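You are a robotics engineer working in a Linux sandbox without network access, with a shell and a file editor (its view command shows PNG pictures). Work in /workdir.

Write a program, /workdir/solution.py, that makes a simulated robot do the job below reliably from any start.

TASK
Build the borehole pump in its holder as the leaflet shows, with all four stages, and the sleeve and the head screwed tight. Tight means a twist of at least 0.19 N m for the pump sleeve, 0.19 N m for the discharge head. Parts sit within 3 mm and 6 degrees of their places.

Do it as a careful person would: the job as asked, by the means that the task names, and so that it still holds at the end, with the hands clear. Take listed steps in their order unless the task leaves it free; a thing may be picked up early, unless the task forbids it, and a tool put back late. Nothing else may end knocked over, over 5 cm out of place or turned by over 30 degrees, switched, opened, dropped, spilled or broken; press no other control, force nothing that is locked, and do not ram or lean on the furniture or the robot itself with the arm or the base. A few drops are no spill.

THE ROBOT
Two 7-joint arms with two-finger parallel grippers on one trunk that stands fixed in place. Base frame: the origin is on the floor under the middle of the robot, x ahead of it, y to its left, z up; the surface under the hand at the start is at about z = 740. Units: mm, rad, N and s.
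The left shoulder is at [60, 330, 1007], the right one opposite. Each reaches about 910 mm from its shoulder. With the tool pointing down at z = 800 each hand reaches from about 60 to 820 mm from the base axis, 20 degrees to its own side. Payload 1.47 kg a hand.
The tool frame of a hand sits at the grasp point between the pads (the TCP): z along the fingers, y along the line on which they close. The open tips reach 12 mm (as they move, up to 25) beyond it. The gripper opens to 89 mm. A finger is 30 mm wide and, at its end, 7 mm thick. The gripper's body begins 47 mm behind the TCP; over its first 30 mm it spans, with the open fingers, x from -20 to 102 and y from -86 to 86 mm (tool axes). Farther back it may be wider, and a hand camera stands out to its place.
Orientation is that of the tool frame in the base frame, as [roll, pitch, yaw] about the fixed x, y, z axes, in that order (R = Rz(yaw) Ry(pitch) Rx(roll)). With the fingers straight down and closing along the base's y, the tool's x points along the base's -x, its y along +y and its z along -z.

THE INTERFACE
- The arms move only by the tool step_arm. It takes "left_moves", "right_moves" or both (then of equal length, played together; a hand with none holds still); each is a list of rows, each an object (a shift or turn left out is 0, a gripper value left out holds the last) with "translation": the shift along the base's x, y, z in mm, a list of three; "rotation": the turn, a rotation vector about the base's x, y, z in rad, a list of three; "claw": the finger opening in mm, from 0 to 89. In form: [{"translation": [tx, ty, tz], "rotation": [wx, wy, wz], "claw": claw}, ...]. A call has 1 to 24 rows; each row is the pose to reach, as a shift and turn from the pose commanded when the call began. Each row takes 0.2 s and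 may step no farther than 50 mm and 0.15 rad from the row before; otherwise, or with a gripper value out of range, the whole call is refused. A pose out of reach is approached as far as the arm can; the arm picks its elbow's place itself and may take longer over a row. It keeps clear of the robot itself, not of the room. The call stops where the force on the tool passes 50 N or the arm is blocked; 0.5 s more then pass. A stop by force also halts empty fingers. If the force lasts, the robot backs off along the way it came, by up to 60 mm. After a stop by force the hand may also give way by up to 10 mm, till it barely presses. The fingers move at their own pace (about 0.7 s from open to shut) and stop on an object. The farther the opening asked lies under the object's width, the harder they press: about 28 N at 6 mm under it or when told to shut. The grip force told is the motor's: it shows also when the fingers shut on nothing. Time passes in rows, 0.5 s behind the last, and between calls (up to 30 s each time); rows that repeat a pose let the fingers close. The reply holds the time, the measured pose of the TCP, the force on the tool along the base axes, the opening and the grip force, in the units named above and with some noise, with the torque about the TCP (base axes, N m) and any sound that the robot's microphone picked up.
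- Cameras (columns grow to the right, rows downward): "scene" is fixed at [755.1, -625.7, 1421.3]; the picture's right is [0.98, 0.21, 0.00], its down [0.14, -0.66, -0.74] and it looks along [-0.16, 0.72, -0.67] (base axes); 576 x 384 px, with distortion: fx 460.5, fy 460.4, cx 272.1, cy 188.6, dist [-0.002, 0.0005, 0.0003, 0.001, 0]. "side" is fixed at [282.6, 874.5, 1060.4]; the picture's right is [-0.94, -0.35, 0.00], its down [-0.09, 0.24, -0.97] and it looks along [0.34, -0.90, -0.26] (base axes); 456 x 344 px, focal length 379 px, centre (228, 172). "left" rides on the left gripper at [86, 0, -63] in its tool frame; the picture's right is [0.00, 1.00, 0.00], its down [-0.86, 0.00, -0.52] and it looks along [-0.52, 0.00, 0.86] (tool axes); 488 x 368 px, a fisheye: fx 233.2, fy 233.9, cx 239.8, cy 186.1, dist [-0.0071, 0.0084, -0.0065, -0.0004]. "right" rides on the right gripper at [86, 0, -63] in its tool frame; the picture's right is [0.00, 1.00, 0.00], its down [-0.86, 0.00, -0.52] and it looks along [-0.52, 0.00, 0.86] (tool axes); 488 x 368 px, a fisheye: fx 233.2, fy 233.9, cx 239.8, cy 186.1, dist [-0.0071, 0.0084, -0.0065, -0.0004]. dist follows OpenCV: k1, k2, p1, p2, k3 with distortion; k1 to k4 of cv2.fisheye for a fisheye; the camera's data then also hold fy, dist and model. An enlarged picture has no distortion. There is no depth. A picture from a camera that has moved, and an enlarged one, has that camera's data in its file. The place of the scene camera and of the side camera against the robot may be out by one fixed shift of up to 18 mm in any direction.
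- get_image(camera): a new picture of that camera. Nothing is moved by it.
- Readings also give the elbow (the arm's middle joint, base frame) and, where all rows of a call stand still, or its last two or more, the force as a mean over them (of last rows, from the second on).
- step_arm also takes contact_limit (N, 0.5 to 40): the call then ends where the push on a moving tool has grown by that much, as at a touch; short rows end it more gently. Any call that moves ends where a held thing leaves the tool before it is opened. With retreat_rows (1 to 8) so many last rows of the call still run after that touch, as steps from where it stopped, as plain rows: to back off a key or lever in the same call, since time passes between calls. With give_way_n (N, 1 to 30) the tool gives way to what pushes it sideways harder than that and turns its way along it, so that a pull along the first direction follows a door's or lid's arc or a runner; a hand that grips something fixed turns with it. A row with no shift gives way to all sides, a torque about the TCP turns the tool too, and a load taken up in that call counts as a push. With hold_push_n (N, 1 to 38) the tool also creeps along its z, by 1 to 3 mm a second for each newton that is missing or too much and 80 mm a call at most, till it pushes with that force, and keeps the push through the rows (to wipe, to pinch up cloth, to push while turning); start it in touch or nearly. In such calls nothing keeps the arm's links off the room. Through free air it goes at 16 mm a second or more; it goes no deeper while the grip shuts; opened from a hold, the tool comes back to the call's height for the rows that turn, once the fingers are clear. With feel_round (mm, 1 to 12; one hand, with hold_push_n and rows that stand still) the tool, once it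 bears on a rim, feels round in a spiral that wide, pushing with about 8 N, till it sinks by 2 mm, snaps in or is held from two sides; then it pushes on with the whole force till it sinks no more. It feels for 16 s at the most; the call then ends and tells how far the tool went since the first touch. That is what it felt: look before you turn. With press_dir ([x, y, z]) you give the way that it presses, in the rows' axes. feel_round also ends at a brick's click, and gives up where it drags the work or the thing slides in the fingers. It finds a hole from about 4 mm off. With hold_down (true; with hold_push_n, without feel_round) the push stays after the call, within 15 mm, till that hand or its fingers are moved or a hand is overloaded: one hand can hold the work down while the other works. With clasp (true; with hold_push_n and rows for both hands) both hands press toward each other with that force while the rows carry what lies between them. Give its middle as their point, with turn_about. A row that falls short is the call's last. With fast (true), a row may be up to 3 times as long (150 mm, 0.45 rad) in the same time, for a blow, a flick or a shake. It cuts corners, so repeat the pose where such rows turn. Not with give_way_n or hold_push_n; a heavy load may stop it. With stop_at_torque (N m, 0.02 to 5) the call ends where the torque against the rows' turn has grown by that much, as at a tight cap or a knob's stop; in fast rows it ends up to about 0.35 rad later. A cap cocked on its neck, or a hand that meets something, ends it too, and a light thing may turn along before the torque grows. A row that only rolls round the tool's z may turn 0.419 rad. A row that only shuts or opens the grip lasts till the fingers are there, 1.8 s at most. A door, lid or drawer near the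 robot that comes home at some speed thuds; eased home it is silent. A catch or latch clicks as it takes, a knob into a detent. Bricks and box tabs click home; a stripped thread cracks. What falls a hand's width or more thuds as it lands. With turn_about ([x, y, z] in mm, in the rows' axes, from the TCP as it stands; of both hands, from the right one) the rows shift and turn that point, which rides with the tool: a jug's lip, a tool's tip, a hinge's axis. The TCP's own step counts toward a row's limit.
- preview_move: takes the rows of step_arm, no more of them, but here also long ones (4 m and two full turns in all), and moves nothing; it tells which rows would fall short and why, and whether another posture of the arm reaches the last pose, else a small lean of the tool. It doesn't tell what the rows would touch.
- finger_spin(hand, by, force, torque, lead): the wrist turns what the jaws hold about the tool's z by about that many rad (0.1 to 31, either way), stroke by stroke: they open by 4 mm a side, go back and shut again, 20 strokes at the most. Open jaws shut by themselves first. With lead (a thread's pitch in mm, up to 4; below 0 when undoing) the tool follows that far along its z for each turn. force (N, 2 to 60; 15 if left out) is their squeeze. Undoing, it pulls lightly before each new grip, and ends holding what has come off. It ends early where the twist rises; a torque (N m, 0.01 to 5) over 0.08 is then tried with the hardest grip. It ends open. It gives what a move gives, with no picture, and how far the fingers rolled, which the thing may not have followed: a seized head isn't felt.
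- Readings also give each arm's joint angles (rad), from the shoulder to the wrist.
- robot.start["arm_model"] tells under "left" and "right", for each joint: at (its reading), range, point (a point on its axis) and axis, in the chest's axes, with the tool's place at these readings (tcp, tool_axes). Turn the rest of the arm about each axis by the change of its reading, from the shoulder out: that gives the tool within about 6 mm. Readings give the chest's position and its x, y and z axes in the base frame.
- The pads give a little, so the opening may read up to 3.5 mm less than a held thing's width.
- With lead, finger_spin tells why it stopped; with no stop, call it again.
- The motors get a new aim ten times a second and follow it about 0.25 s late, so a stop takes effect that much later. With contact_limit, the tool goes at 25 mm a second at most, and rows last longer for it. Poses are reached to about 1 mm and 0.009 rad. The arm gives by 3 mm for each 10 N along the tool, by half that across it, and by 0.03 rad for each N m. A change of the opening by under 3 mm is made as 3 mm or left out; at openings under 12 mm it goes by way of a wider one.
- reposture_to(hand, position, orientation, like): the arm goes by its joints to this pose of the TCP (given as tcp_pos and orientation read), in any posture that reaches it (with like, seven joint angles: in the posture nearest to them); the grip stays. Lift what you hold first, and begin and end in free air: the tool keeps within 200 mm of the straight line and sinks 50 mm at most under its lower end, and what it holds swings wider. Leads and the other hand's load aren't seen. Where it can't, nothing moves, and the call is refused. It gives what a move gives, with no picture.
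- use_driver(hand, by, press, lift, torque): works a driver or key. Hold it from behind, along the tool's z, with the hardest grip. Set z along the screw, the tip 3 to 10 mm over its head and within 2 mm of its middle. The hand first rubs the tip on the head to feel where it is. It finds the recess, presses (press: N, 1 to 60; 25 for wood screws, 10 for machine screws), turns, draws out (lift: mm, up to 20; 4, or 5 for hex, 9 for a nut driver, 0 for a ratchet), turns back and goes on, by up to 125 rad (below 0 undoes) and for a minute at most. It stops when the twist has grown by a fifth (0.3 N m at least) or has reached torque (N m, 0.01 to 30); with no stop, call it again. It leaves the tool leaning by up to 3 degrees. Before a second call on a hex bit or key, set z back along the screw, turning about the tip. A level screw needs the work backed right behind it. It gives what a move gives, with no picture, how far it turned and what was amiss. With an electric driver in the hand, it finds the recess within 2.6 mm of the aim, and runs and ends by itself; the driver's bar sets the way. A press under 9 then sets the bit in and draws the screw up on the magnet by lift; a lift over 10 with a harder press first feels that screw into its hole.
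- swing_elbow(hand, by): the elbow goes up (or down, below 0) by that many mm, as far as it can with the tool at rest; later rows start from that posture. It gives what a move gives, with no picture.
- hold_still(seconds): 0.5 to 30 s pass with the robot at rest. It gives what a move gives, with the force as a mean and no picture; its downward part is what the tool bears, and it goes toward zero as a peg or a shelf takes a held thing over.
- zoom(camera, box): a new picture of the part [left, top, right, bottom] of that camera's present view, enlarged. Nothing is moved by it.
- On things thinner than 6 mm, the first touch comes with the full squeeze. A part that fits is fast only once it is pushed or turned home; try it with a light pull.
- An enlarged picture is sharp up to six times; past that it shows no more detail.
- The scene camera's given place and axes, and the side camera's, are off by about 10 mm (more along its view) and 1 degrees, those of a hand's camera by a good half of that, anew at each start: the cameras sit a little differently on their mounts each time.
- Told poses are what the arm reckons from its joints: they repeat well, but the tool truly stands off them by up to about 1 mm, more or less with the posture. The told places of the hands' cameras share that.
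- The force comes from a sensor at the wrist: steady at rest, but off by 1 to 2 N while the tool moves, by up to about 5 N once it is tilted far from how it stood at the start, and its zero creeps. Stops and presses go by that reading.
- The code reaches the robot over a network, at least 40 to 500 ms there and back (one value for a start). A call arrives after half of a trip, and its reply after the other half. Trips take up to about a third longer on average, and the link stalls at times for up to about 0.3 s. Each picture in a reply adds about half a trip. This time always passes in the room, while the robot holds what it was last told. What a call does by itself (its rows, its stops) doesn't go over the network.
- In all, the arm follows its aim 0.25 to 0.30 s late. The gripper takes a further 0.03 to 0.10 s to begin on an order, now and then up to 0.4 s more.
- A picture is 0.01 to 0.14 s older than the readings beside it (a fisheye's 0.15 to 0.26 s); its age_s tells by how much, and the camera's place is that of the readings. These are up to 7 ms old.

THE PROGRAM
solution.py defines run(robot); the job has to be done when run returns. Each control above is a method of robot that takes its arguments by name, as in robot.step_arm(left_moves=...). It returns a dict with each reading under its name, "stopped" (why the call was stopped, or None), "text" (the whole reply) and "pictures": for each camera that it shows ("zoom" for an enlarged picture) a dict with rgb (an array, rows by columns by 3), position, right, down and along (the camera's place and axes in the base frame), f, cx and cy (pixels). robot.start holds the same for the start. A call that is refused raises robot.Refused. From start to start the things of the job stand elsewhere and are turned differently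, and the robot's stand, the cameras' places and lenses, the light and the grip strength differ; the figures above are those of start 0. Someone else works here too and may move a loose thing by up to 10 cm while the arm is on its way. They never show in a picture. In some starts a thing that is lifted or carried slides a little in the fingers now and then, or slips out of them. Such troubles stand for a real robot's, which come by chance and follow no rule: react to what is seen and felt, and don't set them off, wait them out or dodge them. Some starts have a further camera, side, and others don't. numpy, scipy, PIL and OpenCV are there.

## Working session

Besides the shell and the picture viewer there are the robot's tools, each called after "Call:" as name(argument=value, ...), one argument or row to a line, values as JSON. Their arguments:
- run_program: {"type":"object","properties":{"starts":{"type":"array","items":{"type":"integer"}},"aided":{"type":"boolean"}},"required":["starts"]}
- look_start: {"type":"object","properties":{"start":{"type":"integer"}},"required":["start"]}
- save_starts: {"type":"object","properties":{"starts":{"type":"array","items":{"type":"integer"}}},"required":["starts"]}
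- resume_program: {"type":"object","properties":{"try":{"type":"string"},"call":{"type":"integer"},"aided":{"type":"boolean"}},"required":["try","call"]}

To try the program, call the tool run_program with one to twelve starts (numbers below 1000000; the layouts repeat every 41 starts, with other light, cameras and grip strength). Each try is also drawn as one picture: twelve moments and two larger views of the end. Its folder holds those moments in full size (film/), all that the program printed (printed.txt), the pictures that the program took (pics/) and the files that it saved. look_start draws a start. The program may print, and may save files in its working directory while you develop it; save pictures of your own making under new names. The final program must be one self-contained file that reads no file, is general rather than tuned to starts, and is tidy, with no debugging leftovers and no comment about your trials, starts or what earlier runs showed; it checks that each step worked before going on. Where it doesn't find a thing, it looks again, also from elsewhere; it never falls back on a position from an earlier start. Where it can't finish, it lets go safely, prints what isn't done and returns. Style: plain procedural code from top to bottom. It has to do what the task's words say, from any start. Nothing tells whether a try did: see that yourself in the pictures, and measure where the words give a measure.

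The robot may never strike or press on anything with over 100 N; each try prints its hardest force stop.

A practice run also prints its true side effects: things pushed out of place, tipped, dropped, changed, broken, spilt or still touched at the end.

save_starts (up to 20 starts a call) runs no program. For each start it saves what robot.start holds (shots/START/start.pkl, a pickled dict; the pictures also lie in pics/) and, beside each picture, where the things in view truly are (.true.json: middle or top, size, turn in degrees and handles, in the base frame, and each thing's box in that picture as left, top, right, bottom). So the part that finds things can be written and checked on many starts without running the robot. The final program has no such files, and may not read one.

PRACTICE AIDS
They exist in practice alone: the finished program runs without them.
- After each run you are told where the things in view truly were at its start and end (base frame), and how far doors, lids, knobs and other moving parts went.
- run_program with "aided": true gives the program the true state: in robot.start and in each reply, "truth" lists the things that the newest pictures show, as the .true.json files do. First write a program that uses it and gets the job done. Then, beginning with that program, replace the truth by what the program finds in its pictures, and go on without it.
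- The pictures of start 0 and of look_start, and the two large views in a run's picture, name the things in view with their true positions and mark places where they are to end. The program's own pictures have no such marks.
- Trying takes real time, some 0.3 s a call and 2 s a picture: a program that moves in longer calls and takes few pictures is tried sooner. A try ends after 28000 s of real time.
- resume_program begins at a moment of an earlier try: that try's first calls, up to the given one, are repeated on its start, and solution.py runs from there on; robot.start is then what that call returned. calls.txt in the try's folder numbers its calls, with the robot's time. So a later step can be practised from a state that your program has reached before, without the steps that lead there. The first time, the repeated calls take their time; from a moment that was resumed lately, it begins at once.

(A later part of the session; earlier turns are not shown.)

```bash
cd /workdir && cat src/d_shape.py src/e_see.py src/f_find.py
```

```text
# Sections of the parts: (radius, height) corners, counter-clockwise. A third entry marks a corner
# that shows as an edge from every side.
SECTION = {
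    'body': [(0, 0), (28.5, 0), (28.5, 8), (29, 8), (29, 9.8, 1), (25.3, 10), (25.3, 13), (15, 13),
             (15, 33.3), (25.3, 33.3), (25.3, 44.5), (23.8, 46, 1), (5.5, 46), (5.5, 123), (4, 126), (4, 144),
             (2, 146), (0, 146)],
    'screen': [(26.2, 0), (28.9, 0), (28.9, 24, 1), (26.2, 24, 1)],
    'impeller': [(5.6, 0), (19.9, 0), (19.9, 9, 1), (11.8, 9.8, 1), (11.8, 2), (8.5, 2), (8.5, 18.3),
                 (7.8, 19), (5.6, 19, 1)],
    'diffuser': [(9, 0), (25.3, 0), (25.3, 19), (24.3, 20), (22.3, 20), (22.3, 15), (11, 15), (11, 20),
                 (9, 20, 1)],
    'spider': [(7.3, 0), (24.8, 0), (25.3, 0.5), (25.3, 15), (24.3, 16), (21, 16), (21, 4), (11.5, 4),
               (11.5, 16), (8.3, 16), (7.3, 15)],
    'bush': [(4.3, 0), (6, 0), (7, 1), (7, 16), (8.9, 16), (8.9, 23.2), (8.1, 24, 1), (4.3, 24, 1)],
    'seat': [(9.6, 0), (24.8, 0), (25.3, 0.5), (25.3, 17), (24.4, 18), (14.5, 18.2, 1), (12.5, 18.2, 1),
             (9.6, 15.3)],
    'poppet': [(0, 0), (7.5, 0), (9, 1.5), (9, 7.5), (15, 7.5), (15, 11), (13, 12.3), (6, 12.3), (6, 27),
               (5, 28), (0, 28)],
    'sleeve': [(26.2, 0), (28.9, 0), (28.9, 136, 1), (26.2, 136, 1)],
    'head': [(12.9, 0), (24, 0), (25.5, 1.5), (25.5, 8.2), (28.9, 8.2), (28.9, 21.5), (26.5, 24, 1),
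             (21.3, 24), (21.3, 43), (20.5, 44), (14.3, 44, 1), (12.9, 42.6, 1)],
}

# How the parts are told apart: a rim that shows from above and a ring on the top (radius, height);
# the ranges of that ring's red, blue and brightness against the table, and of the middle's unevenness.
LOOKS = {
    'body': ((24.5, 46), (15, 46), (-0.06, 0.05), (-0.07, 0.07), (-0.4, 0.9), (0.17, 9)),
    'screen': ((27.5, 24), (27.5, 24), (-0.06, 0.05), (-0.07, 0.07), (-0.4, 0.9), (0, 0.07)),
    'impeller': ((19.9, 9), (16, 9.4), (-0.04, 0.07), (-0.16, -0.04), (0.3, 0.8), (0, 9)),
    'diffuser': ((24.8, 19), (17, 17), (-0.5, -0.12), (0.13, 0.4), (-0.5, 0.1), (0, 9)),
    'spider': ((24.8, 15), (16, 12), (-0.05, 0.1), (-0.1, 0.05), (-2.5, -0.6), (0, 9)),
    'bush': ((8.7, 23), (6.8, 24), (-0.05, 0.28), (-0.8, -0.1), (-0.5, 0.8), (0, 9)),
    'seat': ((25, 17), (20, 18), (-0.7, -0.28), (-0.55, -0.28), (-0.2, 0.4), (0, 9)),
    'poppet': ((15, 10), (9, 12.3), (0.08, 0.22), (-1.3, -0.7), (0.0, 0.5), (0, 9)),
    'head': ((28.5, 22), (25, 24), (0.05, 0.32), (-1.0, -0.25), (-0.6, 0.7), (0, 9)),
}

# Where an upright part is gripped: its width there, the finger tips' height, and the lowest they may come.
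GRIP = {'body': (10, 80, 50), 'screen': (57.5, 14, 2), 'impeller': (40, 1.5, 1.5), 'diffuser': (50, 10, 2),
        'spider': (50, 6, 2), 'bush': (17.7, 16, 2), 'seat': (50.4, 8, 2), 'poppet': (12, 16, 13.5),
        'sleeve': (58, 107, 2), 'head': (57, 11, 2)}

# The leaflet's order, with the height of each part's foot over the table once it is in place.
STEPS = [('body', 8), ('screen', 18), ('impeller', 54), ('diffuser', 54), ('impeller', 74), ('diffuser', 74),
         ('impeller', 94), ('diffuser', 94), ('impeller', 114), ('diffuser', 114), ('spider', 134),
         ('bush', 134), ('seat', 150), ('poppet', 161), ('sleeve', 42), ('head', 170)]
THREAD = {'sleeve': 5.0, 'head': 4.0}
PITCH = 1.5
TIGHT = 0.19


# ---------------------------------------------------------------- outlines

def corners(kind):
    return np.array([corner[:2] for corner in SECTION[kind]], float)


def outline(kind, eye, spacing=3.0):
    """Points and tangents of the edges that a part shows to an eye, in the part's own axes."""
    section = corners(kind)
    sides = np.roll(section, -1, 0) - section
    normals = sides[:, ::-1] * [1, -1]
    far, toward = np.hypot(*eye[:2]), np.arctan2(eye[1], eye[0])
    rows = []
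    for i, (r, z) in enumerate(section):
        angles = np.linspace(-np.pi, np.pi, int(2 * np.pi * r / spacing), endpoint=False)
        facing = [n[0] * (far * np.cos(angles) - r) + n[1] * (eye[2] - z) > 0
                  for n in (normals[i - 1], normals[i])]
        convex = normals[i - 1] @ sides[i] < 0
        shown = facing[0] | facing[1] if len(SECTION[kind][i]) > 2 else (facing[0] != facing[1]) & convex
        rows += [(r, z, a, 0, 0, 1) for a in angles[shown]]
        if normals[i, 0] > 0:
            grazing = (r - normals[i, 1] / normals[i, 0] * (eye[2] - z)) / max(far, 1e-6)
            length = np.linalg.norm(sides[i])
            count = int(length * far / np.linalg.norm(eye) / spacing + 0.5) * (abs(grazing) < 1)
            rows += [(*(section[i] + sides[i] * (k + 0.5) / count), sign * np.arccos(grazing),
                      *(sides[i] / length), 0) for k in range(count) for sign in (1, -1)]
    r, z, angle, outward, upward, round_ = np.transpose(rows)
    cos, sin = np.cos(angle + toward), np.sin(angle + toward)
    points = np.stack([r * cos, r * sin, z], 1)
    tangents = np.stack([outward * cos - round_ * sin, outward * sin + round_ * cos, upward], 1)
    solid = cv2.fillPoly(np.zeros((640, 160), np.uint8), [np.int32(section * 4)], 1)
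    solid = cv2.erode(solid, np.ones((3, 3), np.uint8))
    rays = (eye - points) / np.linalg.norm(eye - points, axis=1, keepdims=True)
    probes = points[:, None] + rays[:, None] * np.geomspace(1.5, 140, 60)[:, None]
    hidden = sample(solid, np.stack([np.hypot(probes[..., 0], probes[..., 1]), probes[..., 2]], -1) * 4)
    return points[~hidden.any(1)], tangents[~hidden.any(1)]


def sample(image, pixels):
    """Nearest pixel values, zero outside the image."""
    u, v = np.rint(pixels[..., 0]).astype(int), np.rint(pixels[..., 1]).astype(int)
    inside = (u >= 0) & (u < image.shape[1]) & (v >= 0) & (v < image.shape[0])
    values = image[v * inside, u * inside]
    values[~inside] = 0
    return values


def edge_match(view, points, tangents):
    """How well the picture's edges follow these points (last but one axis): 0 to 1."""
    pixels = project(view, points)
    along = (project(view, points + 0.2 * tangents) - pixels) @ [1, 1j]
    doubled = along ** 2 / (np.abs(along) ** 2 + 1e-9)
    return (sample(view['edges'], pixels) * doubled.conj()).real.mean(-1)


def edge_pixels(view, points, tangents, reach):
    """The picture's nearest strong edge across each point: pixels, normals and weights."""
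    pixels = project(view, points)
    along = project(view, points + 0.2 * tangents) - pixels
    along /= np.linalg.norm(along, axis=1, keepdims=True) + 1e-9
    across = along[:, ::-1] * [1, -1]
    scale = view['f'] / np.median((points - view['eye']) @ view['axes'][:, 2])
    reach = max(reach * scale, 1.0)
    steps = np.arange(-np.ceil(2 * reach) - 1, np.ceil(2 * reach) + 1.1, 0.5)
    strips = [np.float32(pixels[:, None] + steps[:, None] * across[:, None] + side * along[:, None])
              for side in (-1.5, 0, 1.5)]
    colour = np.mean([cv2.remap(view['rgb'], strip, None, cv2.INTER_LINEAR,
                                borderMode=cv2.BORDER_REPLICATE) for strip in strips], 0)
    slope = np.linalg.norm(colour[:, 2:] - colour[:, :-2], axis=2)
    before, at, after = slope[:, :-2], slope[:, 1:-1], slope[:, 2:]
    rank = np.sqrt(at) * (at >= before) * (at >= after) * np.exp(-0.5 * (steps[2:-2] / reach) ** 2)
    best = (np.arange(len(points)), rank.argmax(1))
    bend = np.minimum(before[best] - 2 * at[best] + after[best], -1e-6)
    offset = steps[2:-2][best[1]] + np.clip(0.25 * (before[best] - after[best]) / bend, -0.5, 0.5)
    inside = sample(np.ones(view['rgb'].shape[:2]), pixels)
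    weight = np.minimum(at[best] / (0.06 * colour.mean((1, 2)) + 1), 1) * inside * (rank.max(1) > 0)
    return pixels + offset[:, None] * across, across, weight / scale


def refine(sights, start, steps, reaches=(1.5, 0.8, 0.5)):
    """Fits numbers to edges. sights(numbers) gives a (view, points, tangents) for each picture."""
    numbers, steps = np.array(start, float), np.array(steps, float)
    for reach in reaches:
        found = [edge_pixels(*sight, reach) for sight in sights(numbers)]

        def misses(change):
            return np.concatenate(
                [((project(view, points) - pixels) * across).sum(1) * weight
                 for (view, points, _), (pixels, across, weight) in zip(sights(numbers + change * steps), found)]
                + [0.05 * change])
        numbers = numbers + steps * least_squares(misses, np.zeros(len(steps)), loss='cauchy',
                                                  f_scale=reach / 2).x
    return numbers




# ---------------------------------------------------------------- finding things

CELL = 2.0
CHART_CORNER = np.array([236.0, -660.0])
CHART_SIZE = (362, 720)


def thing(kind, place, rot=np.eye(3)):
    """Something on the table: the middle of its foot and its axes."""
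    return SimpleNamespace(kind=kind, place=np.array(place, float), rot=rot)


def chart(views, height, measure):
    """A measure of the pictures, laid flat on the plane at this height: the mean over the views."""
    total, count = 0, 1e-3
    cells = np.float32([[150, 300], [150, 400], [250, 300], [250, 400]])
    for view in views:
        pixels = project(view, np.c_[CHART_CORNER + cells * CELL, [height] * 4])
        warp = cv2.getPerspectiveTransform(np.float32(pixels), cells)
        flat = cv2.warpPerspective(view['rgb'] / np.float32(view['grey'] / 128), warp, CHART_SIZE,
                                   borderMode=cv2.BORDER_REPLICATE)
        seen = cv2.warpPerspective(view['free'], warp, CHART_SIZE)
        total, count = total + measure(flat) * seen, count + seen
    return total / count


def peaks(field, pattern, reach, yaws, count):
    """The best places (x, y, yaw, score) of a pattern, given in its own axes, on a chart."""
    span = np.arange(-reach, reach + 1, CELL)
    scores = []
    for yaw in yaws:
        kernel = pattern((span + 1j * span[:, None]) * np.exp(-1j * yaw))
        if np.iscomplexobj(field):
            kernel = kernel * np.exp(2j * yaw)
        scores.append(sum(cv2.filter2D(np.float32(part(field)), -1, np.float32(part(kernel)))
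                          for part in (np.real, np.imag)[:1 + np.iscomplexobj(field)]))
    best = np.max(scores, 0)
    rows, columns = np.nonzero(best == cv2.dilate(best, np.ones((9, 9))))
    order = np.argsort(-best[rows, columns])[:count]
    return [(*(CHART_CORNER + [column * CELL, row * CELL]), yaws[np.argmax([s[row, column] for s in scores])],
             best[row, column]) for row, column in zip(rows[order], columns[order])]


def box(local, half_x, half_y):
    return (np.abs(local.real) < half_x) & (np.abs(local.imag) < half_y)


def contrast(inside, around):
    around = around & ~inside
    return inside / inside.sum() - around / around.sum()


def find_leaflet(views):
    """The middle of the leaflet's lower edge and its axes."""
    light = chart(views, TABLE + 5, lambda rgb: np.clip(np.log(rgb.mean(2) / 128 + 1e-3), -0.2, 0.3))
    x, y, yaw, _ = peaks(light, lambda at: contrast(box(at - 6, 6, 210), box(at, 12, 230)), 240,
                         np.arange(-0.5, 0.51, 0.025), 1)[0]
    return thing('leaflet', [x, y, TABLE], turn([0, 0, yaw]))


def find_holder(views):
    blue = chart(views, TABLE + 8, lambda rgb: np.clip(np.log((rgb[..., 2] + 9) / (rgb[..., 0] + 9)), 0, 0.3))

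    def plate(at):
        return contrast(box(at, 45, 70) & ~(box(at, 32, 39) & ~box(at, 22, 29)), box(at, 53, 78))
    x, y, yaw, score = peaks(blue, plate, 100, np.arange(-1.6, 1.6, 0.05), 1)[0]
    return thing('holder', [x, y, TABLE], turn([0, 0, yaw])) if score > 0.06 else None


def holder_edges(eye):
    """The far edges of the holder's plate and frame, in its own axes."""
    points, tangents = [], []
    for half, height in (((45.0, 70.0), 7.3), ((31.5, 38.6), 15.6)):
        for axis, sign in ((0, 1), (0, -1), (1, 1), (1, -1)):
            if sign * eye[axis] < half[axis] - 4:
                along = np.eye(3)[1 - axis]
                middle = sign * half[axis] * np.eye(3)[axis] + height * UP
                points += [middle + along * half[1 - axis] * share for share in np.linspace(-0.9, 0.9, 20)]
                tangents += [along] * 20
    return np.array(points), np.array(tangents)


def shifts(reach, step):
    span = np.arange(-reach, reach + step / 2, step)
    return np.array([(x, y, 0.0) for x in span for y in span])


def fit_mount(views, holder):
    """The camera's mounting error and the holder's pose that fit views of the holder."""
    edges = [holder_edges((view['eye'] - holder.place) @ holder.rot) for view in views]

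    def sights(numbers):
        rot = turn([0, 0, numbers[8]]) @ holder.rot
        place = holder.place + [*numbers[6:8], 0]
        return [(corrected(view, numbers), points @ rot.T + place, tangents @ rot.T)
                for view, (points, tangents) in zip(views, edges)]
    steps, offsets, seen = np.array([4, 4, 4, 0.015, 0.015, 0.015, 10, 10, 0.05]), shifts(24, 1), []
    for view, points, tangents in sights(np.zeros(9)):
        soft = dict(view, edges=cv2.GaussianBlur(view['edges'].real, (0, 0), 2)
                    + 1j * cv2.GaussianBlur(view['edges'].imag, (0, 0), 2))
        seen.append(project(view, points + offsets[edge_match(soft, points + offsets[:, None], tangents).argmax()]))
    rough = least_squares(lambda change: np.concatenate(
        [(project(view, points) - pixels).ravel() for (view, points, _), pixels in zip(sights(change * steps), seen)]
        + [10 * change]), np.zeros(9), loss='soft_l1', f_scale=3).x
    numbers = refine(sights, rough * steps, steps, (3, 2, 1.2, 0.8, 0.5))
    placed = thing('holder', holder.place + [*numbers[6:8], 0], turn([0, 0, numbers[8]]) @ holder.rot)
    return numbers[:6], placed, min(edge_match(*sight) for sight in sights(numbers))


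def ring(radius, height):
    angles = np.linspace(0, 2 * np.pi, 24, endpoint=False)
    return np.c_[radius * np.cos(angles), radius * np.sin(angles), [height] * 24]


def edges_of(part, view):
    """The outline that a part shows in a view, in the base frame."""
    eye = (view['eye'] - part.place) @ part.rot
    points, tangents = holder_edges(eye) if part.kind == 'holder' else outline(part.kind, eye)
    return points @ part.rot.T + part.place, tangents @ part.rot.T


def likeness(part, view, reach):
    """How like the part the picture is near its place (None: out of view), and the best shift."""
    points, tangents = edges_of(part, view)
    if sample(view['free'], project(view, points)).mean() < 0.9:
        return None
    offsets = shifts(reach, 1.0)
    matches = edge_match(view, points + offsets[:, None], tangents)
    score, place = matches.max(), part.place + offsets[matches.argmax()]
    if part.kind in LOOKS:
        top, around = (np.median(sample(view['rgb'], project(view, place + ring(*at))), 0) + 5
                       for at in (LOOKS[part.kind][1], (corners(part.kind)[:, 0].max() + 14, 0)))
        red, green, blue = np.log(top / (view['grey'] + 5))
        inner = sample(view['rgb'], project(view, place + np.vstack([ring(6, 12), ring(10, 12)])))
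        looks = [red - green, blue - green, np.log(top[1] / around[1]), np.log(inner[:, 1] + 10).std()]
        score -= np.abs(looks - np.clip(looks, *np.transpose(LOOKS[part.kind][2:]))) @ [2, 2, 0.5, 2]
    return score, offsets[matches.argmax()]


def lying_sleeve(middle, yaw):
    """The sleeve on its side, its axis toward yaw."""
    return thing('sleeve', np.array([*middle[:2], TABLE + 29]) - 68 * heading(yaw),
                 turn([0, 0, yaw]) @ turn([0, np.pi / 2, 0]))


def candidates(views, kind):
    if kind == 'sleeve':
        found = peaks(chart(views, TABLE + 45, edge_field),
                      lambda at: contrast(box(at, 68, 26), box(at, 80, 26)) + box(at, 68, 26) / 1770,
                      100, np.arange(-1.6, 1.6, 0.05), 3)
        return [lying_sleeve((x, y), yaw + change) for x, y, yaw, _ in found for change in (-0.06, 0, 0.06)]
    radius, height = LOOKS[kind][0]
    found = peaks(chart(views, TABLE + height, edge_field),
                  lambda at: np.exp(-((np.abs(at) - radius) / 2) ** 2 + 2j * np.angle(at) + 1j * np.pi),
                  34, [0], 20)
    return [thing(kind, [x, y, TABLE]) for x, y, _, _ in found]


def gap(part, points):
    """How far points are from the part's outer hull."""
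    local = (points - part.place) @ part.rot
    if part.kind == 'leaflet':
        return np.maximum(local @ [-np.cos(0.45), 0, np.sin(0.45)], np.abs(local[..., 1]) - 212) - 5
    if part.kind == 'holder':
        return np.min([np.linalg.norm(np.maximum(np.abs(local) - block, 0), axis=-1)
                       for block in ([45, 70, 13], [32, 39, 16])], 0)
    far, section = np.hypot(local[..., 0], local[..., 1]), corners(part.kind)
    blocks = [(section[section[:, 1] >= top, 0].max(), top) for top in set(section[:, 1])]
    return np.min([np.hypot(np.maximum(far - radius, 0), local[..., 2] - np.clip(local[..., 2], 0, top))
                   for radius, top in blocks], 0)


def middle_of(part):
    return part.place + part.rot[:, 2] * (68 if part.kind == 'sleeve' else 8)


def find_parts(views, wanted):
    """The parts that the views show, of each kind as many as are wanted at the most."""
    top = np.array([np.sin(0.5), 0, np.cos(0.5)]) * 297
    sheet = np.array([[0, -210, 0], [0, 210, 0], top + [0, 210, 0], top - [0, 210, 0]])
    for view in views:
        corners_ = sheet @ S.leaflet.rot.T + S.leaflet.place + 5 * UP
        if ((corners_ - view['eye']) @ view['axes'][:, 2]).min() > 10:
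            cv2.fillConvexPoly(view['free'], np.int32(project(view, corners_)), 0)
    rated, parts = [], []
    for kind in set(wanted):
        for part in candidates(views, kind):
            if gap(S.holder, middle_of(part) * [1, 1, 0] + TABLE * UP) == 0:
                continue
            near = [view for view in views if sample(view['free'], project(view, middle_of(part)[None]))[0]]
            results = [likeness(part, view, 10 if kind == 'sleeve' else 3) for view in near]
            results = [result for result in results if result]
            if results:
                scores = [score for score, _ in results]
                part.place = part.place + results[np.argmax(scores)][1]
                part.score = (max(scores) + np.mean(scores)) / 2
                rated.append(part)
    for part in sorted(rated, key=lambda part: 0.2 * (part.kind == 'bush') - part.score):
        apart = all(gap(other, middle_of(part)) > 4 and gap(part, middle_of(other)) > 4 for other in parts)
        if part.score > 0.3 and apart and sum(p.kind == part.kind for p in parts) < wanted.count(part.kind):
            parts.append(part)
    return parts
```

```bash
cd /workdir && cat src/g_plan.py src/h_hold.py
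```

```text
# ---------------------------------------------------------------- choosing poses

def tip(opening):
    """How far the finger tips reach beyond the TCP."""
    return np.sqrt(55 ** 2 - (opening / 2 - 9.03) ** 2) - 30.04


def gripper(opening):
    """Points on the hand, in the tool's axes."""
    points = [(x, side * (opening / 2 + out), tip(opening) - back) for x in (-15, -5, 5, 15) for side in (1, -1)
              for out, back in ((0, 0), (7, 0), (13, 10), (14, 25), (20, 43), (31, 60), (42, 76))]
    points += [(x, y, -47) for x in (-22, 0, 22) for y in range(-52, 53, 13)]
    points += [(x, y, z) for x in (-35, 35) for y in range(-52, 53, 13) for z in (-60, -90)]
    points += [(x, y, z) for x in range(44, 105, 15) for y in (-14, 0, 14) for z in (-56, -88)]
    points += [(-57, y, z) for y in (-17, 0, 17) for z in (-92, -115, -135)]
    return np.vstack([points] + [ring(48, z) for z in (-120, -170, -220, -270)])


def room(points, without=()):
    """How far points are from everything known on the table."""
    things = [S.holder, S.leaflet] + S.stack + S.parts
    return np.min([gap(other, points) for other in things if not any(other is part for part in without)], 0)


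def effort(hand, places, rots, opening, without=(), back=80):
    """What it costs to bring the tool to these poses along its own axis (infinite: it cannot)."""
    places, rots = np.reshape(places, (-1, 3)), np.reshape(rots, (-1, 3, 3))
    cost = np.maximum(posture(hand, places, rots)[1], posture(hand, places - back * rots[:, :, 2], rots)[1])
    for i in np.flatnonzero(np.isfinite(cost)):
        points = places[i] + gripper(opening) @ rots[i].T
        clear = room(np.vstack([points - way * rots[i][:, 2] for way in (0, back / 4, back / 2, back)]), without).min()
        cost[i] += max(0, 14 - clear) ** 2 / 40 if clear > 1.5 and points[:, 2].min() > TABLE + 0.5 else np.inf
    return cost


def view_from(target, sides, slope, distance, radius, hands=HANDS):
    """Looks at a target from the easiest of these sides, so many rad from straight above."""
    options = []
    for hand in hands:
        out, poses = bearing(hand, target), []
        for side in sides:
            ray = np.sin(slope) * heading(side) + np.cos(slope) * UP
            for lean in (0, 0.3, 0.6, 0.9):
                for yaw in np.pi + np.arange(-4, 5) * 0.5:
                    rot = turn(lean * heading(out - np.pi / 2)) @ aim(out + yaw)
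                    off = np.arccos(ray @ rot @ [np.sin(0.4), 0, -np.cos(0.4)])
                    if off < 0.4:
                        poses.append((target + distance * ray - rot @ CAMERA_PLACE, rot, off + lean / 3))
        if poses:
            places, rots, costs = zip(*poses)
            costs = effort(hand, places, rots, 89, back=0) + costs + 0.3 * arrived(hand, parking(hand), 10)
            options.append((costs.min(), hand, places[costs.argmin()], rots[costs.argmin()]))
    if not options or not np.isfinite(min(options)[0]):
        return None
    _, hand, place, rot = min(options)
    travel(hand, place, rot, 89)
    return look(hand, target, radius)


def free_spots(radius, without=()):
    """Places on the table near the robot with room round them, the roomiest first."""
    spots = np.array([(x, y, TABLE) for x in range(360, 661, 30) for y in range(-330, 451, 30)], float)
    clear = np.minimum(room(spots + 8 * UP, without), room(spots + 50 * UP, without))
    return spots[np.argsort(-np.minimum(clear, 3 * radius))[:(clear > radius).sum()]]


# ---------------------------------------------------------------- looking round

def sweep(nudge=0.0):
    """Pictures of the whole table, by hand."""
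    views = {hand: [] for hand in HANDS}
    for hand, rows in (('left', (440, 190)), ('right', (-320, -60))):
        for y, columns in zip(rows, ((0, 1), (1, 0))):
            for far in columns:
                target, rot = np.array([460 + 275 * far, y + nudge, TABLE]), aim(np.pi, 0.52 * far)
                travel(hand, viewpoint(target, rot, 0.28, 390), rot)
                views[hand].append(look(hand, target, 215))
    return views


def calibrate(hand):
    """Learns how the hand's camera sits from four views of the holder."""
    target, out = S.holder.place + 8 * UP, bearing(hand, S.holder.place)
    views = []
    for yaw, slant, distance in ((1.7, 0.55, 305), (np.pi, 0.55, 300), (np.pi, 0.05, 400), (-1.7, 0.55, 305)):
        rot = turn(0.3 * heading(out - np.pi / 2)) @ aim(out + yaw)
        travel(hand, viewpoint(target, rot, slant, distance), rot, height=TABLE + 200)
        views.append(look(hand, target, 105))
        if distance == 400:
            note('fingers', hand, fingers(hand, 50), S.now[hand + '_tcp_pos'], S.now[hand + '_orientation'])
            tcp, rot = pose(hand)
            look(hand, tcp + 12 * rot[:, 2], 52)
            fingers(hand, 89)
    mount, holder, match = fit_mount(views, S.holder)
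    note('mount', hand, mount, holder.place, match)
    if match < 0.6:
        raise Trouble('the holder is not seen clearly')
    S.mount[hand], S.holder = mount, holder


def get_bearings():
    """Finds the holder, the leaflet and the parts, and sets the cameras right."""
    for nudge in (0, 60, -60):
        views = sweep(nudge)
        S.holder = find_holder(views['left'] + views['right'])
        try:
            if S.holder is None:
                raise Trouble('the holder is not found')
            calibrate('right')
            calibrate('left')
        except Trouble as trouble:
            print(trouble)
            continue
        views = [corrected(view, S.mount[hand]) for hand in HANDS for view in views[hand]]
        S.leaflet = find_leaflet(views)
        S.parts = find_parts(views, still_wanted())
        return
    raise Trouble('the holder is not found')


def still_wanted():
    return [kind for kind, _ in STEPS[len(S.stack):]]


def look_again(place):
    """Brings the list of parts up to date round a place."""
    target = np.array([*place[:2], TABLE])
    view = (view_from(target, [0], 0, 360, 190)
            or view_from(target, bearing(nearer_hand(target), target) + [2.5, np.pi, 3.8], 0.4, 380, 190))
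    if view is None:
        return
    S.parts = [part for part in S.parts if likeness(part, view, 1) is None]
    wanted = still_wanted()
    for part in S.parts:
        wanted.remove(part.kind)
    S.parts += find_parts([view], wanted)


def nearer_hand(place):
    return min(HANDS, key=lambda hand: np.linalg.norm(place - shoulder(hand)))


def search(kind):
    """The parts of a kind; if none is known, the whole table is looked over anew."""
    for nudge in (40, -40):
        if not any(part.kind == kind for part in S.parts):
            views = sweep(nudge)
            S.parts = find_parts(views['left'] + views['right'], still_wanted())
    parts = [part for part in S.parts if part.kind == kind]
    if not parts:
        raise Trouble(f'the {kind} is not found')
    return parts


def locate(part, view):
    """Fits a part on the table to a close view. Returns False if it is not there."""
    points, tangents = edges_of(part, view)
    offsets = shifts(6, 0.6)
    matches = edge_match(view, points + offsets[:, None], tangents)
    note('locate', part.kind, matches.max(), offsets[matches.argmax()])
    if matches.max() < 0.35:
        return False
    part.place, points = part.place + offsets[matches.argmax()], points + offsets[matches.argmax()]
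    middle, lying = middle_of(part), part.rot[2, 2] < 0.9

    def moved(numbers):
        rot = turn([0, 0, numbers[2] * lying])
        return rot, middle - rot @ middle + [*numbers[:2], 0]

    def sights(numbers):
        rot, shift = moved(numbers)
        return [(view, points @ rot.T + shift, tangents @ rot.T)]
    rot, shift = moved(refine(sights, [0, 0, 0], [1, 1, 0.03], (2.5, 1.5, 0.8, 0.5)[1 - lying:]))
    part.place, part.rot = rot @ part.place + shift, rot @ part.rot
    return True


def best_yaw(part, view, groups, period):
    """The part's turn that lays its marks best on the picture's edges.

    Marks are lines (start, end) in groups; one counts while it is on the side of the camera."""
    yaws, scores = np.arange(0, period, 0.02), []
    shares = np.linspace(0.1, 0.9, 10)[:, None, None]
    for yaw in yaws:
        scores.append(0)
        for group, all_round in groups:
            lines = np.array(group) @ (part.rot @ turn([0, 0, yaw])).T
            near = all_round | (lines.sum(1)[:, :2] @ (view['eye'] - part.place)[:2] > 0)
            starts, ways = lines[near, 0], lines[near, 1] - lines[near, 0]
            scores[-1] += edge_match(view, part.place + starts + shares * ways, ways / 20).mean()
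    scores = np.array(scores)
    scores = scores + np.roll(scores, 1) + np.roll(scores, -1)
    note('yaw', part.kind, np.degrees(yaws[scores.argmax()]), scores.max() / 3, np.median(scores) / 3)
    return part.rot @ turn([0, 0, yaws[scores.argmax()]])


def body_turn(body, view):
    """The body's axes: x along the flats of its foot, toward a corner of its hexagon shaft."""
    shaft = [[5.77 * heading(k * np.pi / 3) + z * UP for z in (52, 122)] for k in range(6)]
    ribs = [[23.6 * heading((k + 0.5) * np.pi / 2 + side) + z * UP for z in (13, 30)]
            for k in range(4) for side in (-0.106, 0.106)]
    flats = [[(-18, y, 0), (18, y, 0)] for y in (-22, 22)]
    flats += [[(x, y, 0), (x, y, 8)] for x in (-18.1, 18.1) for y in (-22, 22)]
    return best_yaw(body, view, [(shaft, False), (ribs, False), (flats, False)], np.pi)


def bore_turn(impeller, view):
    """The impeller's axes: x toward a corner of its hexagon bore."""
    bore = [[6.1 * heading(angle) + 19 * UP for angle in np.array([k, k + 1]) * np.pi / 3] for k in range(6)]
    return best_yaw(impeller, view, [(bore, True)], np.pi / 3)


# ---------------------------------------------------------------- picking up and putting down

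def carried():
    """The held part, where it is now."""
    tcp, rot = pose(S.held.hand)
    return thing(S.held.kind, tcp + rot @ S.held.place, rot @ S.held.rot)


def tool_for(place, rot):
    """The pose of the tool that brings the held part to this pose."""
    tool = rot @ S.held.rot.T
    return place - tool @ S.held.place, tool


def check_hold():
    hand, kind = S.held.hand, S.held.kind
    if S.now[hand + '_grip_width'] < S.held.width - 4.5:
        S.lost, S.held = pose(hand)[0], None
        raise Trouble(f'the {kind} slipped out of the fingers')


def upright_grip(part, yaw, tilt):
    """The tool's pose for a part that stands."""
    width, height, lowest = GRIP[part.kind]
    aside = -15 * np.sin(tilt)
    height = max(height, lowest + (15 - abs(aside)) * abs(np.sin(tilt)))
    rot = aim(yaw, tilt)
    return part.place + height * UP - rot @ [aside, 0, tip(width)], rot


def yaw_of(rot):
    return np.arctan2(-rot[0, 1], rot[1, 1])


def plan_upright(parts, seat):
    """The easiest way to take one of these standing parts and bring it over the pump."""
    options = []
    for part in parts:
        opening = GRIP[part.kind][0] + 14
        yaws = yaw_of(part.rot) + np.arange(0, 6.28, np.pi / 3 if part.kind == 'body' else np.pi / 12)
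        for hand in HANDS:
            if np.linalg.norm((part.place - shoulder(hand))[:2]) > 900:
                continue
            for tilt in (0, 0.26, -0.26, 0.44, 0.62, 0.8):
                poses = [upright_grip(part, yaw, tilt) for yaw in yaws]
                costs = effort(hand, *zip(*poses), opening, [part]) + 2.5 * abs(tilt)
                if np.isfinite(costs.min()):
                    above = thing(part.kind, S.holder.place + max(seat, stack_top() + 10 - TABLE) * UP)
                    there = posture(hand, *zip(*[upright_grip(above, yaw, tilt) for yaw in np.arange(12) * np.pi / 6]))[1]
                    there = np.maximum(there, np.roll(there, 1)).min()
                    options.append((costs.min() + min(2 * there, 4), hand, part, poses[costs.argmin()]))
    if not options:
        raise Trouble(f'there is no way to grip the {parts[0].kind}')
    note('plan', min(options, key=lambda option: option[0])[:2])
    return min(options, key=lambda option: option[0])[1:]


def take(hand, part, grip, lift=60):
    """Looks at the part from near by, grips it and lifts it."""
    width = GRIP[part.kind][0]
    offset, axes = (grip[0] - part.place) @ part.rot, part.rot.T @ grip[1]
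    travel(hand, grip[0] - 80 * grip[1][:, 2], grip[1], width + 14 if part.rot[2, 2] > 0.9 else width + 12)
    size = np.ptp(corners(part.kind)[:, 1])
    view = look(hand, part.place + part.rot[:, 2] * size / 2, max(size / 2 + 20, corners(part.kind)[:, 0].max() + 45))
    if not locate(part, view):
        look_again(part.place)
        raise Trouble(f'the {part.kind} is no longer where it was')
    place, rot = part.place + part.rot @ offset, part.rot @ axes
    line(hand, place - 45 * rot[:, 2], rot)
    line(hand, place, rot, touch=8)
    gripped = arrived(hand, place, 2.5) and fingers(hand, width - 8)
    note('grip', part.kind, gripped, pose(hand)[0] - place, np.degrees(np.arccos(min(1, -rot[2, 2]))))
    if abs(gripped - width + 0.7) > 2.2:
        fingers(hand, width + 14)
        line(hand, place - 80 * rot[:, 2])
        look_again(part.place)
        raise Trouble(f'the {part.kind} was not gripped')
    tcp, rot = pose(hand)
    S.held = thing(part.kind, (part.place - tcp) @ rot, rot.T @ part.rot)
    S.held.hand, S.held.width = hand, gripped
    S.parts = [other for other in S.parts if other is not part]
    line(hand, over(hand, tcp, rot, tcp[2] + lift)[0] if lift > 60 else tcp + lift * UP)
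    check_hold()


def carry(place, rot):
    """Takes the held part to a pose in free air, high over everything on the way."""
    tcp, tool = tool_for(place, rot)
    hang = tcp[2] - place[2]
    try:
        travel(S.held.hand, tcp, tool, height=max(stack_top(), TABLE + 60) + 55 + hang)
    finally:
        check_hold()


def sight_held(view):
    """Corrects the held part's place between the fingers from a view of it."""
    tcp, tool = pose(S.held.hand)
    points, tangents = edges_of(carried(), view)
    points, tangents = (points - tcp) @ tool, tangents @ tool
    rays = points[:, None] + np.linspace(0.02, 0.8, 40)[:, None] * (CAMERA_PLACE - points[:, None])
    behind = ((np.abs(rays[..., 0]) < 16) & (rays[..., 2] < tip(S.held.width) + 1)
              & (np.abs(np.abs(rays[..., 1]) - S.held.width / 2 - 7) < 7.5)).any(1)
    points, tangents = points[~behind], tangents[~behind]

    def sights(numbers):
        rot = tool @ turn([0, numbers[3], 0])
        return [(view, points @ rot.T + tcp + tool @ numbers[:3], tangents @ rot.T)]
    starts = [np.zeros(4)]
    offsets = np.array([(x, y, z) for x, z, _ in shifts(9, 1) for y in (-1, 0, 1)])
    slid = [(edge_match(view, sight[1] + (offsets @ tool.T)[:, None], sight[2]), pitch)
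            for pitch in np.arange(-0.3, 0.31, 0.06) for sight in sights([0, 0, 0, pitch])]
    matches, pitch = max(slid, key=lambda found: found[0].max())
    free = refine(sights, [*offsets[matches.argmax()], pitch], [1, 1, 1, 0.05], (1.0, 0.6, 0.4))
    level = np.c_[np.linalg.svd(tool[2:])[2][1:].T]
    flat = refine(lambda numbers: sights([*(level @ numbers), 0]), [0, 0], [1, 1], (1.5, 0.8, 0.4))
    flat = np.append(level @ flat, 0)
    scores = [edge_match(*sights(numbers)[0]) for numbers in (flat, free)]
    note('held', S.held.kind, flat, free, np.array(scores))
    numbers = free if scores[1] > scores[0] + 0.06 else flat
    if max(scores) < 0.4:
        raise Trouble(f'the {S.held.kind} sits askew in the fingers')
    rot = turn([0, numbers[3], 0])
    S.held.place, S.held.rot = rot @ S.held.place + numbers[:3], rot @ S.held.rot


def let_go(back=80):
    """Opens the fingers and draws the hand back; returns the part as it was left."""
    hand, part, width = S.held.hand, carried(), S.held.width
    fingers(hand, width + 11)
    S.held = None
    tcp, rot = pose(hand)
    line(hand, tcp - back * rot[:, 2])
    return part


def lower_to_table(place, rot):
    """Sets the held part down gently from just over its place."""
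    hand = S.held.hand
    line(hand, *tool_for(place + 16 * UP, rot))
    line(hand, *tool_for(place - 4 * UP, rot), touch=5)
    check_hold()
    part = let_go()
    S.parts.append(thing(part.kind, [*part.place[:2], place[2]], rot))
    return S.parts[-1]


def set_aside():
    """Stands the held part on a free place that the arm next to the pump reaches with ease."""
    hand, now = S.held.hand, carried()
    main = nearer_hand(S.holder.place)
    spots = free_spots(45)
    spots = spots[np.linalg.norm((spots - shoulder(main))[:, :2], axis=1) < 620][:25]
    goals = [(spot, turn([0, 0, yaw])) for spot in spots for yaw in np.arange(8) * np.pi / 4]
    costs = effort(hand, *zip(*[tool_for(*goal) for goal in goals]), S.held.width + 14)
    place, rot = goals[np.argmin(costs + 0.005 * np.arange(len(goals)))]
    carry(place + 70 * UP, rot)
    return lower_to_table(place, rot)
```

```bash
cd /workdir && cat src/i_build.py src/z_main.py dev.py t7.py mont.py
```

```text
# ---------------------------------------------------------------- building

def stack_top():
    return max([TABLE + 16] + [part.place[2] + corners(part.kind)[:, 1].max() for part in S.stack])


def sight_axis(view):
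    """Where the pump's axis is, as this view shows it."""
    top = S.holder
    for part in S.stack:
        if part.kind not in ('screen', 'poppet'):
            top = part
    points, tangents = edges_of(top, view)
    offsets = shifts(3, 0.5)
    start = offsets[edge_match(view, points + offsets[:, None], tangents).argmax()]
    shift = refine(lambda numbers: [(view, points + [*numbers, 0], tangents)], start[:2], [1, 1], (0.8, 0.5))
    match = edge_match(view, points + [*shift, 0], tangents)
    note('axis', top.kind, top.place[:2] + shift - S.holder.place[:2], match)
    return top.place[:2] + shift * (match > 0.35)


def easiest_turn(seat, height, turns):
    """Which of these turns of the held part the arm brings over the pump and down with most ease."""
    poses = [tool_for(S.holder.place * [1, 1, 0] + z * UP, rot) for rot in turns
             for z in (height, max(seat, height - 110))]
    costs = posture(S.held.hand, *zip(*poses))[1].reshape(-1, 2).max(1)
    costs = costs + [0.1 * abs((yaw_of(tool) - bearing(S.held.hand, S.holder.place)) % (2 * np.pi) - np.pi)
                     for _, tool in poses[::2]]
    return turns[costs.argmin()] if costs.min() < 1.6 else None


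def insert(seat):
    """Lowers the held part onto its seat. Returns False if the arm cannot get there with this grip."""
    hand, kind = S.held.hand, S.held.kind
    period = {'body': np.pi, 'impeller': np.pi / 3}.get(kind, np.pi / 12)
    turns = [S.holder.rot @ turn([0, 0, np.pi / 2 + yaw]) for yaw in np.arange(0, 6.28, period)]
    height = max(stack_top(), TABLE + 154) + 10
    for attempt in range(4):
        rot = easiest_turn(seat, height, turns)
        if rot is None:
            return False
        beside = S.holder.place + 70 * heading(yaw_of(tool_for(S.holder.place, rot)[1]))
        beside[2] = height
        if attempt == 0:
            carry(beside, rot)
        else:
            line(hand, *tool_for(beside, rot))
        top = np.array([*S.holder.place[:2], min(seat, stack_top())])
        view = look(hand, (beside + 10 * UP + top) / 2, 100)
        check_hold()
        sight_held(view)
        if kind == 'impeller':
            S.held.rot = pose(hand)[1].T @ bore_turn(carried(), view)
            rot = min(turns, key=lambda option: np.abs(option - carried().rot).sum())
        axis = sight_axis(view)
        tcp, tool = tool_for(np.append(axis, stack_top() + 10), rot)
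        if kind == 'body':
            line(hand, *tool_for(np.append(axis, height), rot))
        line(hand, tcp, tool)
        if np.abs(pose(hand)[0] - tcp)[:2].max() > 0.55:
            line(hand, tcp, tool)
        goal = tool_for(np.append(axis, seat), rot)[0]
        if S.stack:
            shaft = np.append(axis, S.stack[0].place[2] + 146)
            goal[2] += max(0, (-43.5 - (shaft - goal) @ tool[:, 2]) / -tool[2, 2])
        stopped = line(hand, goal + 0.5 * UP, tool, touch=6)
        check_hold()
        short = pose(hand)[0][2] - goal[2]
        note('lower', kind, stopped, short, pose(hand)[0] - goal, S.now[hand + '_wrist_force'])
        if short < 3:
            return True
        line(hand, tcp, tool)
    raise Trouble(f'the {kind} does not go onto its seat')


def seated(hand, kind, seat):
    """Looks whether the part lies on its seat, and adds it to the pump if so."""
    part = thing(kind, [*S.holder.place[:2], seat])
    tcp, rot = pose(hand)
    top = part.place + UP * min(corners(kind)[:, 1].max(), 46 if kind == 'body' else 999)
    place = viewpoint(top, rot, 0.5, 180)
    place[2] = max(place[2], stack_top() + 35, top[2] + 50)
    line(hand, place, claw=70)
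    view = look(hand, top + 15 * UP, 70)
    points, tangents = edges_of(part, view)
    heights, offsets = np.arange(-24, 100.0), shifts(1.5, 0.75)
    matches = edge_match(view, points + (heights[:, None, None] * UP + offsets)[:, :, None], tangents).max(1)
    note('seated', kind, heights[matches.argmax()], matches.max(), matches[np.abs(heights) < 3].max(), matches[np.abs(heights) > 6].max())
    if matches[np.abs(heights) < 3].max() < max(0.35, matches.max() - 0.05):
        raise Trouble(f'the {kind} is not seen on its seat')
    S.stack.append(part)


def fit_part(kind, seat):
    """Takes a standing part of this kind and puts it onto the pump."""
    for _ in range(3):
        parts = search(kind)
        if kind == 'body':
            view = view_from(parts[0].place + 45 * UP, np.arange(12) * np.pi / 6, 0.85, 270, 80)
            if not locate(parts[0], view):
                look_again(parts[0].place)
                raise Trouble('the body is no longer where it was')
            parts[0].rot = body_turn(parts[0], view)
        hand, part, grip = plan_upright(parts, seat - TABLE)
        take(hand, part, grip)
        if insert(seat + THREAD.get(kind, 0)):
            return hand
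        set_aside()
    raise Trouble(f'the {kind} cannot be brought over the pump')


def note(*args):
    np.set_printoptions(precision=2, suppress=True, linewidth=200, legacy='1.25')
    print(int(S.now['clock']), *[round(float(a), 2) if isinstance(a, (float, np.floating)) else a for a in args])


def run(robot):
    S.robot, S.now, S.arms = robot, robot.start, robot.start['arm_model']
    S.chest = np.array(robot.start['chest position'])
    S.mount = {hand: np.zeros(6) for hand in HANDS}
    S.stack, S.parts, S.held = [], [], None
    get_bearings()
    note([(p.kind, round(p.score, 2)) for p in S.parts])
    for kind, seat in STEPS[:14]:
        for attempt in range(3):
            try:
                hand = fit_part(kind, TABLE + seat)
                let_go(60)
                seated(hand, kind, TABLE + seat)
                break
            except Trouble as trouble:
                note('TROUBLE', trouble)
                if S.held or 'seat' in str(trouble):
                    return
        else:
            return
import json,glob,pickle,sys,numpy as np,cv2
from PIL import Image
np.set_printoptions(precision=2,suppress=True,linewidth=170)
import os
exec(''.join(open(f).read() for f in sorted(glob.glob('/workdir/src/[a-l]_*.py'))))
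NAMES={'inlet body':'body','inlet screen':'screen','stage impeller':'impeller','stage diffuser':'diffuser','bearing spider':'spider','flanged shaft bush':'bush','valve seat':'seat','valve poppet':'poppet','pump sleeve':'sleeve','discharge head':'head'}
def truth(s):
    T={}
    for f in glob.glob(f'/workdir/shots/{s%41}/pics/*.true.json'):
        for t in json.load(open(f))['things']:
            if t['name'] in NAMES: T[(t['name'],tuple(t['centre']))]=dict(t,kind=NAMES[t['name']])
    return list(T.values())
def load(f,err=np.zeros(6)):
    p=json.load(open(f.replace('.png','.json')));p['rgb']=np.array(Image.open(f).convert('RGB'))
    v=prepared(p,err);v['raw']=p['rgb'];v['file']=f;return v
def draw(v,P,col=(255,0,0),k=1,im=None):
    if im is None: im=cv2.resize(v['raw'],None,fx=k,fy=k,interpolation=cv2.INTER_CUBIC)
    for u in (project(v,P)+0.5)*k-0.5: cv2.circle(im,(int(u[0]*16),int(u[1]*16)),16,col,-1,cv2.LINE_AA,4)
    return im
def sheet(ims,cols,out='/workdir/tmp/a.png'):
    h=max(i.shape[0] for i in ims);w=max(i.shape[1] for i in ims);M=np.zeros((h*((len(ims)+cols-1)//cols),w*cols,3),np.uint8)
    for k,i in enumerate(ims): M[k//cols*h:k//cols*h+i.shape[0],k%cols*w:k%cols*w+i.shape[1]]=i
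    Image.fromarray(M).save(out)
def setup(s=0):
    d=pickle.load(open(f'/workdir/shots/{s}/start.pkl','rb'));S.arms=d['arm_model'];S.chest=np.array(d['chest position']);S.now=d
def surveys():
    """(start, views) with calibrated cameras where the run has calibration pictures"""
    out=[]
    for d in sorted(glob.glob('/workdir/runs/02[56]_start*')):
        s=int(d.split('start')[-1]);fs=sorted(glob.glob(d+'/pics/*zoom.png'));V=[load(f) for f in fs]
        if len(fs)>=16:
            c=d+'/mount.npy'
            if not os.path.exists(c):
                h=find_holder(V[:8]);np.save(c,[fit_mount(V[12:16],h)[0],fit_mount(V[8:12],h)[0]])
            m=np.load(c);V=[corrected(v,m[i//4]) for i,v in enumerate(V[:8])]
        out.append((s,V[:8],len(fs)>=16))
    return out
def calsets(pattern):
    out=[]
    for d in sorted(glob.glob(pattern)):
        fs=sorted(glob.glob(d+'/pics/*zoom.png'))
        if len(fs)<18: continue
        V=[load(f) for f in fs[:18]];h=find_holder(V[:8])
        for hand,o in (('right',8),('left',13)):
            out.append(dict(name=d[-7:]+hand,views=[V[o],V[o+1],V[o+2],V[o+4]],fingers=V[o+3],holder=h))
    return out
from dev import *
C=calsets('runs/028*')
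ims=[]
for c in C[:6]:
    m,h,q=fit_mount(c['views'],c['holder']);v=corrected(c['fingers'],m)
    R=v['told_axes']@CAMERA_AXES.T;tcp=v['told_eye']-R@CAMERA_PLACE
    u=np.linspace(0,1,8)[:,None];t=tip(50);P=[]
    for s in (1,-1):
        for a,b in (((-15,25,t),(15,25,t)),((-15,25,t),(-15,25,t-30)),((15,32,t),(15,32,t-15)),((15,25,t),(15,32,t))):
            P.append((np.array(a)+u*(np.array(b)-a))*[1,s,1])
    v['raw']=np.uint8(255*(v['raw']/255)**0.6)
    ims.append(draw(v,np.vstack(P)@R.T+tcp,k=1.3))
sheet(ims,3)
import sys
from PIL import Image
def mont(files,out,cols=3,scale=1,rot=0):
    ims=[Image.open(f).convert('RGB') for f in files]
    if rot: ims=[i.rotate(rot) for i in ims]
    if scale!=1: ims=[i.resize((int(i.width*scale),int(i.height*scale)),Image.LANCZOS) for i in ims]
    w=max(i.width for i in ims);h=max(i.height for i in ims)
    rows=(len(ims)+cols-1)//cols
    M=Image.new('RGB',(w*cols,h*rows))
    for k,i in enumerate(ims): M.paste(i,((k%cols)*w,(k//cols)*h))
    M.save(out)
if __name__=='__main__':
    mont(sys.argv[5:],sys.argv[1],int(sys.argv[2]),float(sys.argv[3]),int(sys.argv[4]))
```

```bash
cd /workdir && python3 t7.py && ls runs/028_start44 && cat runs/028_start44/printed.txt | head -60
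```

```text
calls.txt
film
film.png
pics
printed.txt
solution.py
41 fingers right 50.0 [450.1, 24.7, 1049.7] [-3.14, -0.3, 0.74]
46 mount right [-0.91 -1.79  2.03 -0.02  0.01  0.  ] [570.79 128.84 740.  ] 0.85
61 fingers left 50.0 [419.9, 188.5, 1050.1] [-3.14, -0.3, -0.379]
66 mount left [ 2.95 -0.44  3.66  0.01  0.   -0.01] [570.28 129.86 740.  ] 0.83
66 [('poppet', 0.93), ('screen', 0.92), ('impeller', 0.9), ('impeller', 0.9), ('seat', 0.88), ('diffuser', 0.82), ('impeller', 0.81), ('diffuser', 0.81), ('impeller', 0.8), ('diffuser', 0.79), ('head', 0.77), ('diffuser', 0.76), ('spider', 0.74), ('sleeve', 0.71), ('body', 0.7), ('bush', 0.89)]
82 locate body 0.75 [0.6 1.2 0. ]
82 yaw body 167.3 1.54 0.63
82 plan (0.0, 'left')
90 locate body 0.74 [-1.2 -0.6  0. ]
96 grip body 10.0 [ 0.45 -0.54 -0.01] 0.0
101 held body [-0.01  0.37  0.    0.  ] [-0.72  0.31 -0.61  0.02] [0.59 0.64]
101 axis holder [0.15 0.7 ] 0.89
107 lower body False 0.4 [0.32 0.   0.4 ] [-0.5, -0.4, -3.1]
112 seated body 1.0 0.81 0.81 0.58
112 plan (0.0, 'left')
121 locate screen 0.54 [-0.6 -0.   0. ]
128 grip screen 57.1 [0.62 0.19 0.7 ] 0.0
136 held screen [-0.9   0.13 -0.    0.  ] [-0.13  0.2  -1.12  0.  ] [0.58 0.58]
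136 axis body [ 0.26 -0.43] 0.86
144 lower screen False 0.3 [-0.15  0.25  0.3 ] [-0.3, 0.0, -0.2]
149 seated screen 3.0 0.56 0.55 0.5
149 plan (0.0, 'left')
160 locate impeller 0.87 [-0.6 -0.   0. ]
168 grip impeller 39.6 [ 0.45 -0.46  0.05] 0.0
176 held impeller [-0.91 -0.13  0.    0.  ] [-0.65 -0.12 -0.23 -0.01] [0.67 0.69]
176 yaw impeller 37.82 0.95 0.74
176 axis body [ 0.22 -0.18] 0.8
183 lower impeller False 0.8 [-0.47 -0.05  0.8 ] [-1.4, -0.5, 0.2]
187 seated impeller 2.0 0.63 0.63 0.44
187 plan (0.0, 'left')
198 locate diffuser 0.77 [-0.6  1.2  0. ]
204 grip diffuser 50.0 [-0.84 -0.35  1.01] 0.0
213 held diffuser [0.8  1.26 0.   0.  ] [ 1.62  1.3  -1.01  0.02] [0.8 0.8]
213 axis impeller [ 0.31 -0.4 ] 0.51
221 lower diffuser False 0.1 [-0.67  0.16  0.1 ] [-0.3, 0.1, 0.0]
225 seated diffuser -2.0 0.68 0.68 0.52
225 plan (0.0, 'left')
235 locate impeller 0.89 [-0.6  0.6  0. ]
242 grip impeller 39.6 [-0.26 -0.06 -0.35] 0.0
251 held impeller [-0.63  0.29 -0.    0.  ] [-0.55  0.28 -0.   -0.01] [0.67 0.68]
251 yaw impeller 22.92 0.96 0.75
251 axis diffuser [ 0.71 -0.13] 0.64
257 lower impeller False 0.1 [-1.04  0.11  0.1 ] [-1.1, 0.2, 0.1]
262 seated impeller 3.0 0.72 0.71 0.53
262 plan (0.0, 'left')
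272 locate diffuser 0.74 [-2.4  0.6  0. ]
279 grip diffuser 50.3 [0.81 0.   1.41] 0.0
288 held diffuser [-0.52  0.12 -0.    0.  ] [-0.19  0.17 -0.68  0.02] [0.84 0.82]
288 axis impeller [ 0.46 -0.53] 0.71
295 lower diffuser False -0.1 [-0.   -0.19 -0.1 ] [-0.4, -0.2, -0.1]
299 seated diffuser 0.0 0.53 0.53 0.43
299 plan (0.026189530672124317, 'left')
309 locate impeller 0.86 [-1.2  0.6  0. ]
316 grip impeller 39.6 [-0.31  0.22  0.35] 0.0
323 held impeller [-0.97  0.91  0.    0.  ] [ 0.15  0.99 -0.96 -0.  ] [0.58 0.57]
323 yaw impeller 41.25 0.95 0.74
323 axis diffuser [ 0.31 -0.57] 0.63
330 lower impeller False 1.2 [-0.36  0.39  1.2 ] [-1.3, 0.0, -0.5]
335 seated impeller 2.0 0.7 0.7 0.43
335 plan (0.65, 'right')
```

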